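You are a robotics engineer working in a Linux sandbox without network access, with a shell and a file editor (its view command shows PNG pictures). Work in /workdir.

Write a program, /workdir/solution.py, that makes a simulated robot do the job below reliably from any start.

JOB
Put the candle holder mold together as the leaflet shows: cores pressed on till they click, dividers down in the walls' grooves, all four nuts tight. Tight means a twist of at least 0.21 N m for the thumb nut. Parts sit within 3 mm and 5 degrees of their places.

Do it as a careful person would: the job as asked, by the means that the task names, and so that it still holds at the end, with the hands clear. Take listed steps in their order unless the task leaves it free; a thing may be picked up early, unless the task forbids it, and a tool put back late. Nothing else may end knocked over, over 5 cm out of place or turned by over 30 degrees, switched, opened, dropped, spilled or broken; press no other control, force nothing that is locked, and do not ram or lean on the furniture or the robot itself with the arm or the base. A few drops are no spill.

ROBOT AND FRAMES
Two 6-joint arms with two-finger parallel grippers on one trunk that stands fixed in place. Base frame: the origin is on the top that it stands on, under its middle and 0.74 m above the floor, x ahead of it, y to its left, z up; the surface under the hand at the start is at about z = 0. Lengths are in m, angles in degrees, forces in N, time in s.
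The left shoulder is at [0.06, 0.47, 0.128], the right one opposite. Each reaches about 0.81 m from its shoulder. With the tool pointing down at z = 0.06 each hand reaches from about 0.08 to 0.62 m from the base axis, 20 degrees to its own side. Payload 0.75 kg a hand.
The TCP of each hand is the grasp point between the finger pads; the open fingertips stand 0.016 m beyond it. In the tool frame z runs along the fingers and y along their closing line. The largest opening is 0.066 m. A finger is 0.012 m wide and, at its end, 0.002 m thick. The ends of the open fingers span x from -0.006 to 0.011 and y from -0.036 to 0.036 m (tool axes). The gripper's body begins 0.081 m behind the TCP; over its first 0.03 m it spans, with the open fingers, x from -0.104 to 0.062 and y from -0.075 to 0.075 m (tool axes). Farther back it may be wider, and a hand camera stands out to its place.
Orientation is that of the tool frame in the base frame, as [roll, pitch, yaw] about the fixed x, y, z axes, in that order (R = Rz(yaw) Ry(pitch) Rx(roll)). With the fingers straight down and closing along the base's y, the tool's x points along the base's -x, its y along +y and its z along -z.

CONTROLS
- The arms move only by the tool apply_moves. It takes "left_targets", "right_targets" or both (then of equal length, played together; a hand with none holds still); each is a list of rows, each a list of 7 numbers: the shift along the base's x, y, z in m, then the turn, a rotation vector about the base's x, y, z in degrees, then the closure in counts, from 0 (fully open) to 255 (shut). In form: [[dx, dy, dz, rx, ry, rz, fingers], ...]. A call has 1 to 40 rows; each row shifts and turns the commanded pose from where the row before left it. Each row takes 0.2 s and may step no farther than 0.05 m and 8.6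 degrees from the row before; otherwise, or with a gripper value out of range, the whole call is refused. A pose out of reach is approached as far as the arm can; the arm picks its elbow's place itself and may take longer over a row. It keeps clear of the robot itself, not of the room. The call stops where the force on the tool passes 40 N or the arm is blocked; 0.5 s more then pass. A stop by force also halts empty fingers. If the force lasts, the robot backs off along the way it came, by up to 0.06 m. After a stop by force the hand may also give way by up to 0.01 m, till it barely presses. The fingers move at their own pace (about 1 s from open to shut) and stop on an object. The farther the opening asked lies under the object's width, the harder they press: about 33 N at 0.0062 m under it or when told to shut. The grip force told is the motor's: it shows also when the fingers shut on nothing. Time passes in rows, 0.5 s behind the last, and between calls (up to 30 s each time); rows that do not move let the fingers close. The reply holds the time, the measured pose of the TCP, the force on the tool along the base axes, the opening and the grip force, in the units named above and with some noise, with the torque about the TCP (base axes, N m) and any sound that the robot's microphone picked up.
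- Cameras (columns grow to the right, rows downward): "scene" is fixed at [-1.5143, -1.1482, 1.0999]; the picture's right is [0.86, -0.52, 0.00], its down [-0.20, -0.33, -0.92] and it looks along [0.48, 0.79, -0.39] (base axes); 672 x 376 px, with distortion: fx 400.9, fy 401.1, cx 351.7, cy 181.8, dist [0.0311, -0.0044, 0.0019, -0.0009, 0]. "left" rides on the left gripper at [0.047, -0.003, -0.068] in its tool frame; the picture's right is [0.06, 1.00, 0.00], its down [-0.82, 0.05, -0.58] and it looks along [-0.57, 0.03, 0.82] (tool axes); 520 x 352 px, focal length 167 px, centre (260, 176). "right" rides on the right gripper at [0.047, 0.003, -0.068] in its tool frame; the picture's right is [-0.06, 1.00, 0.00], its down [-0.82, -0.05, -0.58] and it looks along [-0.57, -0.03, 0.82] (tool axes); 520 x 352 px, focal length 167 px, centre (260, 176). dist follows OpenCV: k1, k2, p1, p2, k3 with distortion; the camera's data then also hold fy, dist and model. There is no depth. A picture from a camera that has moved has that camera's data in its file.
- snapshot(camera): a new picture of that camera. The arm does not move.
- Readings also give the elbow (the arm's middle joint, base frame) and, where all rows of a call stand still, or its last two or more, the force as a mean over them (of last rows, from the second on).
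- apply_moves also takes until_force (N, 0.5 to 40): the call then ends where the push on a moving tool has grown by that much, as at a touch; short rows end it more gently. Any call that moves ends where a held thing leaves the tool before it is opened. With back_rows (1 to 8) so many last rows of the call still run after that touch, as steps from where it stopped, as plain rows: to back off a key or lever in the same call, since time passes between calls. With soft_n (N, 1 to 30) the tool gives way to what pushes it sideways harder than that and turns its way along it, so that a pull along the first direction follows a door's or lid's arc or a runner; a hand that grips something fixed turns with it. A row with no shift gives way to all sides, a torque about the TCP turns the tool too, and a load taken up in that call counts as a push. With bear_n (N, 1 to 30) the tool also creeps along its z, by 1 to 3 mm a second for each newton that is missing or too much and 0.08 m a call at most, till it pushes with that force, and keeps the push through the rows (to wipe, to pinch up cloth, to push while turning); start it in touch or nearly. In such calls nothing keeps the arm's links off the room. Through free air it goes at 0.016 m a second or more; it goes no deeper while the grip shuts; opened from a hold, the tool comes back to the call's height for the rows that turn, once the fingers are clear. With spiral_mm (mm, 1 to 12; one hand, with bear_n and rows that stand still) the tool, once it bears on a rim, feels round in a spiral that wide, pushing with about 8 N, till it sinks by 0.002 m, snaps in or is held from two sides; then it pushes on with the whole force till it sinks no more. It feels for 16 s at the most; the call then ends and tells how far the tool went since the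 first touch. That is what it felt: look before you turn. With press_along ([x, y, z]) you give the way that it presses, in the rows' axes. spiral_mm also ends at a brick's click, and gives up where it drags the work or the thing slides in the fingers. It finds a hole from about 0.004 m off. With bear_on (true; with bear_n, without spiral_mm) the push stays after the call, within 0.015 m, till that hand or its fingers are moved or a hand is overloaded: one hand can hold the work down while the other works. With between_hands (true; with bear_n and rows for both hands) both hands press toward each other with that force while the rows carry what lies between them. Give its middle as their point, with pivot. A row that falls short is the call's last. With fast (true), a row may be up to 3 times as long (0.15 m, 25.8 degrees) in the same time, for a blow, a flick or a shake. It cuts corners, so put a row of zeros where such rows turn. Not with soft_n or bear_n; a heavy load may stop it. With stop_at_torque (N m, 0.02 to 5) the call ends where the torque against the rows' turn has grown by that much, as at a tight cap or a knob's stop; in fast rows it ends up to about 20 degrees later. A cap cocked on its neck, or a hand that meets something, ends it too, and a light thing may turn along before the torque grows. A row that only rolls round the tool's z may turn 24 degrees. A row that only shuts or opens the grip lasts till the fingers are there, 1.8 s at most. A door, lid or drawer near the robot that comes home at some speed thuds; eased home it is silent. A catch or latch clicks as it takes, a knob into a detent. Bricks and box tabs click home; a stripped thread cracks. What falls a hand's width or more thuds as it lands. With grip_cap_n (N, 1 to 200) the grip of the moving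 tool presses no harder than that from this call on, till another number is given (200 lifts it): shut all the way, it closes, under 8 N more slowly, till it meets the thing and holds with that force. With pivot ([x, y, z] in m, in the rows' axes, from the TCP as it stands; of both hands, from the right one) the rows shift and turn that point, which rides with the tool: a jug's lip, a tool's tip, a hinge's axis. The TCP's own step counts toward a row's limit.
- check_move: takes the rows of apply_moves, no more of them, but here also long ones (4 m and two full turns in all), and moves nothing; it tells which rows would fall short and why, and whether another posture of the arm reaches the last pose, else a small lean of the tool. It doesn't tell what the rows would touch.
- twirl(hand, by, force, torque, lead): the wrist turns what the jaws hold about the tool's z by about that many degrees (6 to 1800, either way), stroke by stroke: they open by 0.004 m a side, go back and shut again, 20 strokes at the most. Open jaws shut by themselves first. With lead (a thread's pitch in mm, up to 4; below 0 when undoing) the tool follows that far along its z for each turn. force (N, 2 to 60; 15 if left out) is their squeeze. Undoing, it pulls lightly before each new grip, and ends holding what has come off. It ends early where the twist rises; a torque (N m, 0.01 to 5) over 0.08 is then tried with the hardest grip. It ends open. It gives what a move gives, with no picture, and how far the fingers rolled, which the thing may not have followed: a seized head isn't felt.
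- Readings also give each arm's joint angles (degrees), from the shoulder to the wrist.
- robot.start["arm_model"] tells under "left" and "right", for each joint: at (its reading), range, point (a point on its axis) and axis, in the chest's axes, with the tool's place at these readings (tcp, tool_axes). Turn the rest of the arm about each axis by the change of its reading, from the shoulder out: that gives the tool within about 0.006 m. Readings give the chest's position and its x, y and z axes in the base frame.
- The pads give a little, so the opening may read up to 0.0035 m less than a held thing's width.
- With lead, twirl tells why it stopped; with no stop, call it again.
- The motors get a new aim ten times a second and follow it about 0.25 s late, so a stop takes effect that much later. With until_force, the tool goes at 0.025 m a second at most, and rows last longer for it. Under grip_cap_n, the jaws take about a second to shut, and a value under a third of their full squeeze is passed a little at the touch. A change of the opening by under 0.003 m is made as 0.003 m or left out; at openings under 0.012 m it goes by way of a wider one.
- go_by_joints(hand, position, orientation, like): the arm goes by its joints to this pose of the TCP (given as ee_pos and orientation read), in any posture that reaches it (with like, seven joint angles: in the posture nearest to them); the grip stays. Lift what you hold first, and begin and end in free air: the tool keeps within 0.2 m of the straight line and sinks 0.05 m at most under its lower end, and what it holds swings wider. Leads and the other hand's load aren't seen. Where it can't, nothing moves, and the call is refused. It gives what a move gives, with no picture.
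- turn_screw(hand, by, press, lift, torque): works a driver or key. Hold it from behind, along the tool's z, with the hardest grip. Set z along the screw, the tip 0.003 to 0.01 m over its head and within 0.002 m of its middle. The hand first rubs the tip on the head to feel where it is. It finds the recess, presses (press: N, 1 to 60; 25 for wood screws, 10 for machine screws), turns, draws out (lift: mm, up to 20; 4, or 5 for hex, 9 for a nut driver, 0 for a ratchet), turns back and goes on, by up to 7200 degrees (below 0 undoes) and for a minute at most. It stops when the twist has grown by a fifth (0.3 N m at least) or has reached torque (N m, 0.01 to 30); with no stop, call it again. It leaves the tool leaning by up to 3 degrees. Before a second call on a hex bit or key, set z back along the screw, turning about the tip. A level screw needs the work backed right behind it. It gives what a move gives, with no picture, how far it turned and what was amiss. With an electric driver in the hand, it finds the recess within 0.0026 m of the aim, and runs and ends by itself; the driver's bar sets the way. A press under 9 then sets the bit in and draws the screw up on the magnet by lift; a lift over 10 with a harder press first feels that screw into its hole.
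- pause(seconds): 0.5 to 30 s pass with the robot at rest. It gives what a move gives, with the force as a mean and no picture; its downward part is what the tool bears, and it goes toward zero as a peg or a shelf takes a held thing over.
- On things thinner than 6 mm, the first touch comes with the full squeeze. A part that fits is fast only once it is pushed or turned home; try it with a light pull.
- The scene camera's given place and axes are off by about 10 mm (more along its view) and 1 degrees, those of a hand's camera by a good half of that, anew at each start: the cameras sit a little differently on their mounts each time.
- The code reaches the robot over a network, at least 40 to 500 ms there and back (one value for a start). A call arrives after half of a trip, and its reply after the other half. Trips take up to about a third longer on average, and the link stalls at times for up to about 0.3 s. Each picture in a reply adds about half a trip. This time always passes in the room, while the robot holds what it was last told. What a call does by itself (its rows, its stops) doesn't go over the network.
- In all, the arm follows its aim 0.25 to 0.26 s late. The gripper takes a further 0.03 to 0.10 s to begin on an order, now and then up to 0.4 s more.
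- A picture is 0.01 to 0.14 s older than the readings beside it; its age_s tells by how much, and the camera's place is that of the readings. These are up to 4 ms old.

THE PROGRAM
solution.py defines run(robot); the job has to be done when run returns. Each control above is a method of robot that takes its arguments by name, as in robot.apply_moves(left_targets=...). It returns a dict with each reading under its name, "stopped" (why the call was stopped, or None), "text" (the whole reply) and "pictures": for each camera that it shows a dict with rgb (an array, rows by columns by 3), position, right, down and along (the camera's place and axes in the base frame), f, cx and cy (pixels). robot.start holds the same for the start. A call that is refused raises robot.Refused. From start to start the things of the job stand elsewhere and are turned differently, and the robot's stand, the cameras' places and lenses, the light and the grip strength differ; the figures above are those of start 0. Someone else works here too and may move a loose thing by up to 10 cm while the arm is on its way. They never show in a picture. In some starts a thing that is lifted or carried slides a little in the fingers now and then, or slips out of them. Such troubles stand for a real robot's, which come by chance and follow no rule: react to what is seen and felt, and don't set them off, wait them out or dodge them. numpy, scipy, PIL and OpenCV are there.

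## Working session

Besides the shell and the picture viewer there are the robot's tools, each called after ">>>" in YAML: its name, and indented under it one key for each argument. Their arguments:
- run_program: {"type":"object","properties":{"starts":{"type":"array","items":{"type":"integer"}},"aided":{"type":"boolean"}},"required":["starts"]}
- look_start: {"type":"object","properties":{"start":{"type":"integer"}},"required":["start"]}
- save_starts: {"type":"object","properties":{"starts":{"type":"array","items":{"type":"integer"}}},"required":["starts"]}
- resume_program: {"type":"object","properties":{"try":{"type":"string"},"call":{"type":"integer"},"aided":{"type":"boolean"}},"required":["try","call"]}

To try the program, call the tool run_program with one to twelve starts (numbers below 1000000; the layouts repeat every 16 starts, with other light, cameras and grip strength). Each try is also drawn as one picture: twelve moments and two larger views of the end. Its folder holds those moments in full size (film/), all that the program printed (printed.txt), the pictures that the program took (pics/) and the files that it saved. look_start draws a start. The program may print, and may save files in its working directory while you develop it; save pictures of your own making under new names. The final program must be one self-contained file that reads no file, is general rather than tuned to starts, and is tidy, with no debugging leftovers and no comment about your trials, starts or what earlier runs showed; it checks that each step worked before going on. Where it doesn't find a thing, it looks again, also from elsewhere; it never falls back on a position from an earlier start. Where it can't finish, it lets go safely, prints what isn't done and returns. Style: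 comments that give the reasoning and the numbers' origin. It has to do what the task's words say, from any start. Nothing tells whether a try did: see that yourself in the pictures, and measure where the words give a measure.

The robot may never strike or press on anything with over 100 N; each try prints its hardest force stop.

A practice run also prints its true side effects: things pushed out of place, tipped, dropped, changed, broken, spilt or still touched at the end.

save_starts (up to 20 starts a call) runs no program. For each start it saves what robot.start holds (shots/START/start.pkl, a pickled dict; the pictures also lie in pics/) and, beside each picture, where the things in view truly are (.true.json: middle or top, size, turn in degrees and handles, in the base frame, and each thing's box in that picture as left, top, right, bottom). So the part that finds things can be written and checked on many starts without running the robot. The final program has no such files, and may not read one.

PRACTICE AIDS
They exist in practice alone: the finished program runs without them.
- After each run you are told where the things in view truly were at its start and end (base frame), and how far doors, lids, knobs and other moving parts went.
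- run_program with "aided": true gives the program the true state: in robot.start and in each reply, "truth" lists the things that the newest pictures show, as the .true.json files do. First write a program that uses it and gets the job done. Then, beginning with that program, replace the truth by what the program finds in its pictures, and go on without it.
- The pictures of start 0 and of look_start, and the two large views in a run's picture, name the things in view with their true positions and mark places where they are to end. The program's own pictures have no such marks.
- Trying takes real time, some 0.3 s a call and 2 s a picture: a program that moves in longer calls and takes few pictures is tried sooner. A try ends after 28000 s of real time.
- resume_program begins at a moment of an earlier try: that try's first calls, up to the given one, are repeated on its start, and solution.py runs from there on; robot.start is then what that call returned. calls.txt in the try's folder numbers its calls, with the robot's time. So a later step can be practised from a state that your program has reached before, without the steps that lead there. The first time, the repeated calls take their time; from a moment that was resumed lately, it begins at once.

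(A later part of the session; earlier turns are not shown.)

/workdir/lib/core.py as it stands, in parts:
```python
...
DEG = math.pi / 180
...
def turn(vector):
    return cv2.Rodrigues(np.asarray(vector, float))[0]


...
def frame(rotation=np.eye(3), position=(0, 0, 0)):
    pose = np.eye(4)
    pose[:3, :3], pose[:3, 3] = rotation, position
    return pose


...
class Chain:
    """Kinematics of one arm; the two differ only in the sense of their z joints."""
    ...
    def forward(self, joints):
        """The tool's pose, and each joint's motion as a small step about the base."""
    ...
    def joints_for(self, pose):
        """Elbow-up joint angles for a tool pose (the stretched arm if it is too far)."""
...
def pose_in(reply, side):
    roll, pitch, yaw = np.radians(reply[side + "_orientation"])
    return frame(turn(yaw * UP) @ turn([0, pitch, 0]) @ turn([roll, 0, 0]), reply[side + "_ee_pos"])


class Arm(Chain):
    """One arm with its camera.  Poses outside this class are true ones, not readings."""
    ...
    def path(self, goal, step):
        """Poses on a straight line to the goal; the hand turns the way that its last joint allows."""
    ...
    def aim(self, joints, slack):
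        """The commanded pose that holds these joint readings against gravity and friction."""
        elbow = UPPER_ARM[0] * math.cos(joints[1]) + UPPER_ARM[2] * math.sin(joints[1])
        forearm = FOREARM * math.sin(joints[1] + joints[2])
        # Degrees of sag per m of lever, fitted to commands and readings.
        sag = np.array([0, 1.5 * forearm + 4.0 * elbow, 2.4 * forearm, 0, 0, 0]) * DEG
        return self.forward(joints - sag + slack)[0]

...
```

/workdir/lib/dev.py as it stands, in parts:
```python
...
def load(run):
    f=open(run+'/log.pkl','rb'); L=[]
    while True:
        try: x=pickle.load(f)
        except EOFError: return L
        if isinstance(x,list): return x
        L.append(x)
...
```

View /workdir/tmp/a.png

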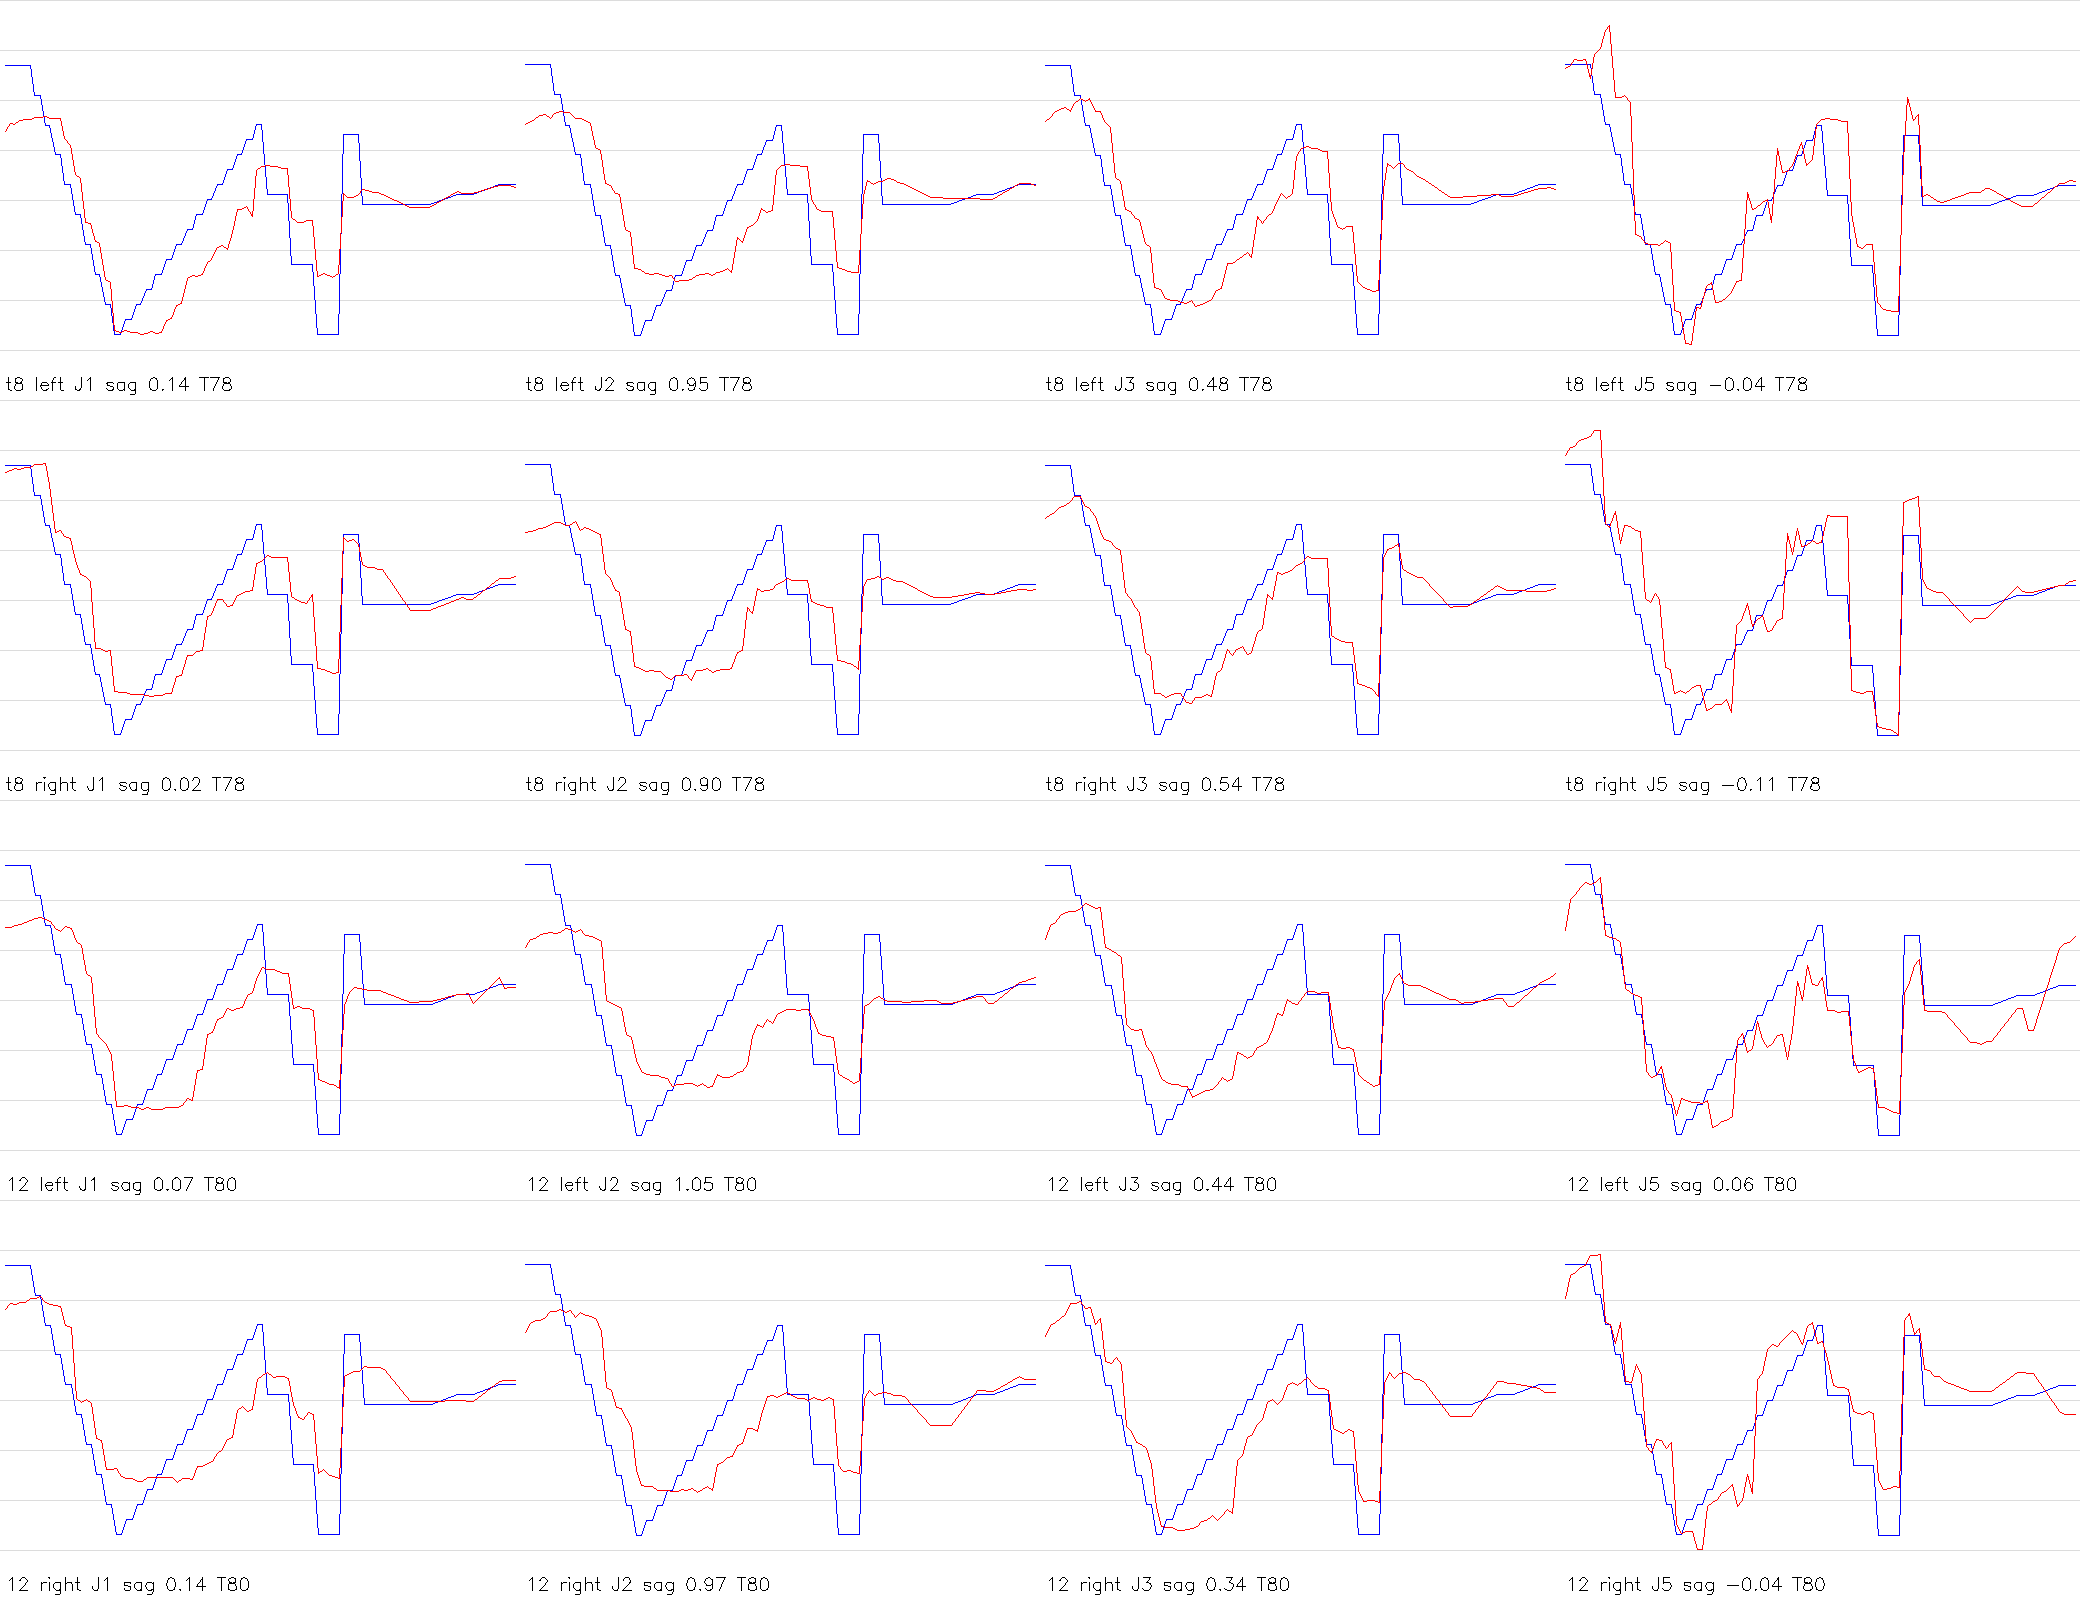

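```bash
cd /workdir; cat > tools/stiff.py <<'EOF'
import sys; sys.path.insert(0,'/workdir/lib')
from core import *
import dev,pickle
L=dev.load('runs/010_start8'); h='left'; ch=Chain(h); cmd=None; D=[]
for i,(n,kw,r) in enumerate(L[:27]):
    if 'left_ee_pos' not in r: continue
    q=ch.joints_for(pose_in(r,h))
    if i>=17:
        if cmd is None: cmd=Arm.aim(ch,q,np.zeros(6))
        else:
            for row in kw[h+'_targets']: cmd=frame(turn(np.radians(row[3:6]))@cmd[:3,:3],cmd[:3,3]+row[:3])
        T,S=ch.forward(q); F=np.array(r[h+'_force']); M=np.array(r[h+'_ft_torque'])+np.cross(T[:3,3],F)
        tau=S.T@np.r_[F,M]; e=(ch.joints_for(cmd)-ch.joints_for(Arm.aim(ch,q,np.zeros(6))))
        print(i,e/DEG,tau,F); D.append((e,tau))
E,Tq=np.array(D).transpose(1,0,2)
for j in range(6): print(j,np.polyfit(E[:,j],Tq[:,j],1))
for run in('011_start8','011_start12'):
    out=pickle.load(open(f'runs/{run}/id.pkl','rb'))
    for h in('left','right'):
        t=np.array([o[0] for o in out]); c=np.array([o[2][h][0] for o in out])/DEG; m=np.array([o[2][h][1] for o in out])/DEG; sag=(m-c)[-10:].mean(0)
        i=np.array([k for k in range(2,len(t)) if out[k][1]==[0] and out[k-1][1]==[0]]); e=(c+sag-m)[i-1]; v=(m[i]-m[i-1])/(t[i]-t[i-1])[:,None]
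        print(run,h,'tau',(e*e).sum(0)/(e*v).sum(0),'band',np.percentile(abs(c+sag-m),95,axis=0))
EOF
python tools/stiff.py
```

```text
17 [0. 0. 0. 0. 0. 0.] [-0.01  0.36  0.92  0.07  0.41  0.04] [-0.9  2.  -0.6]
18 [ 0.01  0.12  0.05 -0.18  0.31  0.  ] [-0.27  0.19  0.03 -0.16 -0.03  0.02] [ 0.8 -0.1 -0.5]
19 [ 0.02  0.46  0.42 -0.19  0.23  0.01] [ 0.09 -0.29 -0.35  0.04 -0.06  0.02] [-0.1 -0.6  0.8]
20 [ 0.05  0.67  0.59 -0.19  0.16  0.05] [-0.08 -0.88 -0.88 -0.04 -0.15  0.02] [ 0.5 -0.8  2.3]
21 [ 0.06  0.74  0.53 -0.27  0.29  0.2 ] [-0.03 -2.35 -1.84 -0.   -0.08  0.04] [ 0.3 -0.8  6.5]
22 [ 0.06  1.14  0.83 -0.21 -0.23  0.08] [ 0.03 -4.06 -1.8  -0.04  0.76  0.04] [-1.3  2.7 12.3]
23 [ 0.14  1.57  0.89 -0.21 -0.09  0.16] [-0.54 -4.54 -2.46 -0.26  0.52  0.02] [ 0.6  2.3 13.3]
24 [ 0.11  1.75  1.1  -0.17 -0.06  0.12] [ 0.21 -6.08 -3.55  0.02  0.38 -0.01] [-1.2  1.5 17.2]
25 [ 0.15  2.11  1.33 -0.22 -0.11  0.19] [-0.56 -7.62 -4.23 -0.29  0.61  0.04] [ 0.2  3.3 21.7]
26 [ 0.2   2.5   1.49 -0.31 -0.22  0.31] [-0.07 -7.82 -4.38 -0.08  0.58  0.06] [-1.1  2.7 22.2]
0 [-79.48  -0.01]
1 [-209.73    0.74]
2 [-201.88    0.69]
3 [32.56  0.04]
4 [-89.83   0.33]
5 [5.03 0.02]
011_start8 left tau [  66.11   60.84   25.3  1951.57   17.44  -70.73] band [0.31 0.72 0.57 0.3  0.38 0.48]
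011_start8 right tau [-537.6    25.24   12.66   54.49 -141.59   83.24] band [0.32 0.75 0.54 0.35 0.39 0.34]
011_start12 left tau [   23.63    27.02    10.24 -1413.27    13.78    16.19] band [0.35 0.85 0.68 0.39 0.3  0.33]
011_start12 right tau [  34.85   51.93   12.93 1544.29   20.59   48.26] band [0.34 0.75 0.67 0.28 0.28 0.48]
```

```bash
cd /workdir && ls -la . src lib tools && wc -l src/*.py
```

```text
.:
total 48
drwxr-xr-x 10 agent agent 4096 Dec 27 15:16 .
drwxr-xr-x 22 root  root  4096 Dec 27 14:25 ..
drwxr-xr-x  3 agent agent 4096 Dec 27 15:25 lib
drwxr-xr-x  2 agent agent 4096 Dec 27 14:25 pics
drwxr-xr-x 15 agent agent 4096 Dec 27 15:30 runs
drwxr-xr-x 38 agent agent 4096 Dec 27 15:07 shots
-rw-r--r--  1 agent agent 1310 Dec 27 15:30 solution.py
drwxr-xr-x  2 agent agent 4096 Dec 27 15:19 src
drwxr-xr-x  3 agent agent 4096 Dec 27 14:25 start0
drwxr-xr-x  2 agent agent 4096 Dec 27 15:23 tmp
drwxr-xr-x  2 agent agent 4096 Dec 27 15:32 tools

lib:
total 76
drwxr-xr-x  3 agent agent  4096 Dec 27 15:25 .
drwxr-xr-x 10 agent agent  4096 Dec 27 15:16 ..
drwxr-xr-x  2 agent agent  4096 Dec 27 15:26 __pycache__
-rw-r--r--  1 agent agent  8395 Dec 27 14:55 ba0.py
-rw-r--r--  1 agent agent 39195 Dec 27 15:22 core.py
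-rw-r--r--  1 agent agent  3276 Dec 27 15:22 dev.py
-rw-r--r--  1 agent agent  3371 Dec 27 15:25 ex.py
-rw-r--r--  1 agent agent  2501 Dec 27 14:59 kin.py

src:
total 52
drwxr-xr-x  2 agent agent  4096 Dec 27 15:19 .
drwxr-xr-x 10 agent agent  4096 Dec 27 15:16 ..
-rw-r--r--  1 agent agent  4852 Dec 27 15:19 a_geometry.py
-rw-r--r--  1 agent agent  7226 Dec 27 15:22 b_parts.py
-rw-r--r--  1 agent agent 16172 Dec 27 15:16 c_vision.py
-rw-r--r--  1 agent agent  7394 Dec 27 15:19 d_arm.py
-rw-r--r--  1 agent agent  3551 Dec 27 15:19 e_survey.py

tools:
total 72
drwxr-xr-x  2 agent agent 4096 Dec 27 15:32 .
drwxr-xr-x 10 agent agent 4096 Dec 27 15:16 ..
-rwxr-xr-x  1 agent agent   58 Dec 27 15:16 build.sh
-rw-r--r--  1 agent agent 1410 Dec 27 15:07 col.py
-rw-r--r--  1 agent agent  676 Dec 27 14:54 crop.py
-rw-r--r--  1 agent agent  468 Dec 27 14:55 err.py
-rw-r--r--  1 agent agent 1857 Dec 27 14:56 err2.py
-rw-r--r--  1 agent agent 4004 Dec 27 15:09 finger.py
-rw-r--r--  1 agent agent  759 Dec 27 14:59 fric.py
-rw-r--r--  1 agent agent 1106 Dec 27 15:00 fric2.py
-rw-r--r--  1 agent agent  965 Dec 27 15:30 idplot.py
-rw-r--r--  1 agent agent  759 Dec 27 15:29 jt.py
-rw-r--r--  1 agent agent  756 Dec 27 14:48 mont.py
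-rw-r--r--  1 agent agent 1293 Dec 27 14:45 overview.py
-rw-r--r--  1 agent agent 1797 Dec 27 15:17 sag.py
-rw-r--r--  1 agent agent 1305 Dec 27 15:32 stiff.py
-rw-r--r--  1 agent agent 2122 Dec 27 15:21 t_cal.py
-rw-r--r--  1 agent agent 1209 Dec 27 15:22 zoom.py
  140 src/a_geometry.py
  158 src/b_parts.py
  313 src/c_vision.py
  148 src/d_arm.py
   81 src/e_survey.py
  840 total
```

```bash
cd /workdir && cat src/a_geometry.py src/b_parts.py
```

```text
"""Assemble the candle holder mold: three cores, two walls, four dividers, four nuts.

The arms read their own pose several degrees wrong, so the program first calibrates
joint offsets and hand cameras against the plate and the parts.  Every grasp and every
fit is then aimed by fitting the parts' edges in a fresh picture, and is checked by
sight and by feel before the next one begins.  Lengths are in m, angles in radians.
"""
import copy
import math

import cv2
import numpy as np

DEG = math.pi / 180
UP = np.array([0.0, 0.0, 1.0])
TOOL_DOWN = np.diag([-1.0, 1.0, -1.0])


class Trouble(Exception):
    """A step went wrong; the caller looks again and tries anew."""


# --------------------------------------------------------------------------- poses

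def turn(vector):
    return cv2.Rodrigues(np.asarray(vector, float))[0]


def turn_vector(rotation):
    return cv2.Rodrigues(np.ascontiguousarray(rotation))[0].ravel()


def frame(rotation=np.eye(3), position=(0, 0, 0)):
    pose = np.eye(4)
    pose[:3, :3], pose[:3, 3] = rotation, position
    return pose


def upright(x, y, z=0.0, yaw=0.0):
    return frame(turn(yaw * UP), (x, y, z))


def raised(pose, height):
    return upright(0, 0, height) @ pose


def inverse(pose):
    return frame(pose[:3, :3].T, -pose[:3, :3].T @ pose[:3, 3])


def carry(pose, points):
    return np.asarray(points) @ pose[:3, :3].T + pose[:3, 3]


def nudge(pose, step):
    """The pose shifted by step[:3] and turned by step[3:], both in its own axes."""
    return pose @ frame(turn(step[3:]), step[:3])


def step_between(start, end):
    change = inverse(start) @ end
    return np.r_[change[:3, 3], turn_vector(change[:3, :3])]


def adjoint(pose):
    """Maps a small step in the pose's own axes to the same motion in its parent's."""
    rotation, matrix = pose[:3, :3], np.zeros((6, 6))
    matrix[:3, :3] = matrix[3:, 3:] = rotation
    matrix[:3, 3:] = np.cross(pose[:3, 3], rotation.T).T
    return matrix


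def spread(shift, lift, tilt, yaw):
    """Covariance of a pose from its standard deviations."""
    return np.diag(np.square([shift, shift, lift, tilt, tilt, yaw]))


def yaw_of(pose):
    return math.atan2(pose[1, 0], pose[0, 0])


def tilt_of(pose):
    return math.acos(min(1.0, abs(pose[2, 2])))


def wrap(angle):
    return (angle + math.pi) % (2 * math.pi) - math.pi


def gap(a, b):
    """Level distance between two poses."""
    return math.hypot(*(a[:2, 3] - b[:2, 3]))


# ---------------------------------------------------------------------- kinematics

# Link lengths and joint ranges as robot.start["arm_model"] gives them.
UPPER_ARM = np.array([0.0596, 0.0, 0.3])
FOREARM, HAND = 0.3, 0.1997
JOINT_LOW = np.array([-175, -104, 2, -175, -105, -175]) * DEG
JOINT_HIGH = np.array([175, 70, 178, 175, 126, 175]) * DEG


class Chain:
    """Kinematics of one arm; the two differ only in the sense of their z joints."""

    def __init__(self, side):
        self.sense = 1 if side == "right" else -1
        self.shoulder = np.array([0.06, -0.47 * self.sense, 0.128])

    def forward(self, joints):
        """The tool's pose, and each joint's motion as a small step about the base."""
        roll, pitch = self.sense * UP, np.array([0.0, 1.0, 0.0])
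        links = ((roll, 0 * UP), (pitch, UPPER_ARM), (pitch, FOREARM * UP),
                 (roll, 0 * UP), (pitch, 0 * UP), (roll, HAND * UP))
        point, rotation, points, axes = self.shoulder, np.eye(3), [], []
        for (axis, link), angle in zip(links, joints):
            points.append(point)
            axes.append(rotation @ axis)
            rotation = rotation @ turn(axis * angle)
            point = point + rotation @ link
        return frame(rotation, point), np.c_[np.cross(points, axes), axes].T

    def wrist(self, pose):
        return pose[:3, 3] - HAND * pose[:3, 2] - self.shoulder

    def joints_for(self, pose):
        """Elbow-up joint angles for a tool pose (the stretched arm if it is too far)."""
        wrist = self.wrist(pose)
        azimuth, out = math.atan2(wrist[1], wrist[0]), math.hypot(wrist[0], wrist[1])
        upper, crook = math.hypot(*UPPER_ARM), math.atan2(UPPER_ARM[0], UPPER_ARM[2])
        cosine = (wrist @ wrist - upper ** 2 - FOREARM ** 2) / (2 * upper * FOREARM)
        bend = math.acos(max(-1.0, min(1.0, cosine)))
        lift = math.atan2(out, wrist[2]) - math.atan2(FOREARM * math.sin(bend),
                                                      upper + FOREARM * math.cos(bend))
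        rest = (turn(azimuth * UP) @ turn([0, lift + bend, 0])).T @ pose[:3, :3]
        return np.array([self.sense * azimuth, lift - crook, bend + crook,
                         self.sense * math.atan2(rest[1, 2], rest[0, 2]),
                         math.acos(max(-1.0, min(1.0, rest[2, 2]))),
                         self.sense * math.atan2(rest[2, 1], -rest[2, 0])])


# --------------------------------------------------------------------------- parts

# Sizes measured from hand camera pictures.  A part's frame lies in the middle of its
# underside with x along its length; a wall's grooves face its +y.
SIZE = {"plate": (0.290, 0.124, 0.015), "core": (0.040, 0.040, 0.018),
        "wall": (0.280, 0.022, 0.040), "divider": (0.0713, 0.006, 0.040),
        "nut": (0.028, 0.028, 0.014)}
COUNT = {"plate": 1, "core": 3, "wall": 2, "divider": 4, "nut": 4}
ROUND = ("core", "nut")
PLATE_TOP = SIZE["plate"][2]
PIN_X, PIN_RADIUS, PIN_TOP = (-0.069, 0.0, 0.069), 0.003, 0.0245
STUD_X, STUD_Y, STUD_RADIUS, STUD_TOP = 0.124, 0.0435, 0.004, 0.075
GROOVE_X, GROOVE_WIDTH, GROOVE_DEPTH = (-0.1035, -0.0345, 0.0345, 0.1035), 0.0066, 0.0035
HOLE_RADIUS = 0.0042
CORE_CHAMFER = 0.001
RACK_FLOOR = 0.006

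# Colour weights whose sum falls from a part to whatever lies around it, scaled so that
# a fall of 1 per pixel is the faintest that still counts as an edge.
BRIGHT = np.array([1, 1, 1]) / 3
CONTRAST = {"plate": -BRIGHT / 10, "pin": BRIGHT / 8, "finger": -BRIGHT / 6,
            "core": np.array([1, -2, 1]) / 16, "nut": np.array([1, 0, -1]) / 10,
            "wall": np.array([0, 0.3, 0.7]) / 8, "divider": np.array([-1, 0, 1]) / 12,
            "nut foot": np.array([0.3, 0, -1]) / 8, "lit orange": np.array([1, 0.5, -1]) / 12,
            "lit pink": BRIGHT / 6, "top": BRIGHT / 7}


def line(start, end, outward, count, contrast):
    """Samples of a straight edge: rows of point, tangent, outward way, colour weights."""
    start, along = np.array(start, float), np.subtract(end, start)
    points = start + (np.arange(count)[:, None] + 0.5) / count * along
    rest = np.r_[along / np.linalg.norm(along), outward, CONTRAST[contrast]]
    return np.c_[points, np.tile(rest, (count, 1))]


def ring(centre, radius, count, contrast, hole=False):
    angles = np.arange(count) * 2 * math.pi / count
    radial = np.c_[np.cos(angles), np.sin(angles), np.zeros(count)]
    return np.c_[centre + radius * radial, np.cross(UP, radial), -radial if hole else radial,
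                 np.tile(CONTRAST[contrast], (count, 1))]


def facing(edges, eye):
    """Which edges border a side face that is turned toward the eye."""
    return np.sum((eye - edges[:, :3]) * edges[:, 6:9], axis=1) > 0


def box_rim(kind, z, counts, contrast):
    x, y = SIZE[kind][0] / 2, SIZE[kind][1] / 2
    return np.concatenate(
        [line((-x, s * y, z), (x, s * y, z), (0, s, 0), counts[0], contrast) for s in (-1, 1)]
        + [line((s * x, -y, z), (s * x, y, z), (s, 0, 0), counts[1], contrast) for s in (-1, 1)])


def outline(top, foot, eye):
    """A prism's outline: the top rim on the far side, the foot rim on the near side."""
    return np.r_[top[~facing(top, eye)], foot[facing(foot, eye)]]


def plate_edges(eye):
    rims = [box_rim("plate", z, (48, 20), "plate") for z in (PLATE_TOP, 0)]
    pins = [ring((x, 0, PIN_TOP), PIN_RADIUS, 8, "pin") for x in PIN_X]
    return np.concatenate([outline(*rims, eye)] + pins)


def core_edges(eye):
    radius, height = SIZE["core"][0] / 2, SIZE["core"][2]
    far = ring((0, 0, height), radius - CORE_CHAMFER, 48, "core")
    near = ring((0, 0, height - CORE_CHAMFER), radius, 48, "lit pink")
    return np.r_[outline(far, ring((0, 0, 0), radius, 24, "core"), eye), near[facing(near, eye)]]


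def nut_edges(eye):
    radius, height = SIZE["nut"][0] / 2, SIZE["nut"][2]
    top, foot = ring((0, 0, height), radius, 32, "nut"), ring((0, 0, 0), radius, 16, "nut foot")
    top[facing(top, eye), 9:] = CONTRAST["lit orange"]
    hole = ring((0, 0, height), HOLE_RADIUS, 16, "lit orange", hole=True)
    return np.r_[top, foot[facing(foot, eye)], hole]


def wall_edges(_eye):
    """The top face only: it is the brightest thing around, and shows holes and grooves."""
    side, height, half = SIZE["wall"][1] / 2, SIZE["wall"][2], GROOVE_WIDTH / 2
    rim = box_rim("wall", height, (56, 5), "wall")
    cut = (rim[:, 1] > side - 1e-6) & (np.abs(rim[:, :1] - GROOVE_X).min(axis=1) < half + 0.001)
    edges = [rim[~cut]]
    edges += [ring((s * STUD_X, 0, height), HOLE_RADIUS, 12, "wall", hole=True) for s in (-1, 1)]
    floor = side - GROOVE_DEPTH
    for x in GROOVE_X:
        edges.append(line((x - half / 2, floor, height), (x + half / 2, floor, height),
                          (0, 1, 0), 2, "wall"))
        edges += [line((x + s * half, floor + 0.001, height), (x + s * half, side - 0.0005, height),
                       (-s, 0, 0), 3, "wall") for s in (-1, 1)]
    return np.concatenate(edges)


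def divider_edges(eye):
    """The outline without its foot, which the rack or the walls hide."""
    x, y, height = SIZE["divider"][0] / 2, SIZE["divider"][1] / 2, SIZE["divider"][2]
    rim = box_rim("divider", height, (24, 3), "divider")
    near = facing(rim, eye)
    rim[near, 9:] = CONTRAST["top"]
    edges = [rim]
    for sx in (-1, 1):
        for sy in (-1, 1):
            end_seen, side_seen = sx * eye[0] > x, sy * eye[1] > y
            if end_seen != side_seen:
                edges.append(line((sx * x, sy * y, height), (sx * x, sy * y, height / 2),
                                  (0, sy, 0) if end_seen else (sx, 0, 0), 5, "divider"))
    return np.concatenate(edges)


EDGES = {"plate": plate_edges, "core": core_edges, "nut": nut_edges, "wall": wall_edges,
         "divider": divider_edges}


class Part:
    def __init__(self, kind, pose):
        self.kind, self.pose = kind, pose
        self.size = np.array(SIZE[kind])

    def edges(self, eye):
        return EDGES[self.kind](eye)

    def solids(self):
        """Boxes (pose of the middle, half sizes) that the part fills."""
        boxes = [(self.pose @ upright(0, 0, self.size[2] / 2), self.size / 2)]
        if self.kind == "plate":
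            half = np.array([STUD_RADIUS, STUD_RADIUS, STUD_TOP / 2])
            boxes += [(self.pose @ upright(i * STUD_X, j * STUD_Y, STUD_TOP / 2), half)
                      for i in (-1, 1) for j in (-1, 1)]
        return boxes


# The fingers in the tool frame, measured from the hand cameras' own pictures.
FULL_OPENING, TIP_Z, TIP_X = 0.066, 0.016, (-0.00114, 0.00843)


def finger_edges(opening):
    edges = []
    for s in (-1, 1):
        inner, outer = np.array([TIP_X[0], s * opening / 2, TIP_Z]), np.array(
            [TIP_X[1], s * (opening / 2 + 0.00235), TIP_Z])
        up_inner, up_outer = np.array([-0.366, s * 0.103, -1]), np.array([0.204, s * 0.429, -1])
        edges += [line(inner + 0.003 * up_inner, inner + 0.05 * up_inner, (0, -s, 0), 24, "finger"),
                  line(outer + 0.003 * up_outer, outer + 0.028 * up_outer, (0, s, 0), 14, "finger"),
                  line(inner + [0.002, 0, 0], inner + [0.007, 0, 0], (0, -s, 0), 5, "finger")]
    return np.concatenate(edges)


def finger_outline(opening, s):
    """A polygon that covers one finger as the hand's camera sees it."""
    corners = np.array([(-0.0232, 0.006, -0.044), (-0.0012, 0, 0.016), (0.0084, 0, 0.016),
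                        (0.0084, 0.0024, 0.016), (0.0175, 0.0196, -0.024), (0.0175, 0.2, -0.024),
                        (-0.02, 0.2, -0.07), (-0.03, 0.008, -0.07)])
    return (corners + [0, opening / 2, 0]) * [1, s, 1]
```

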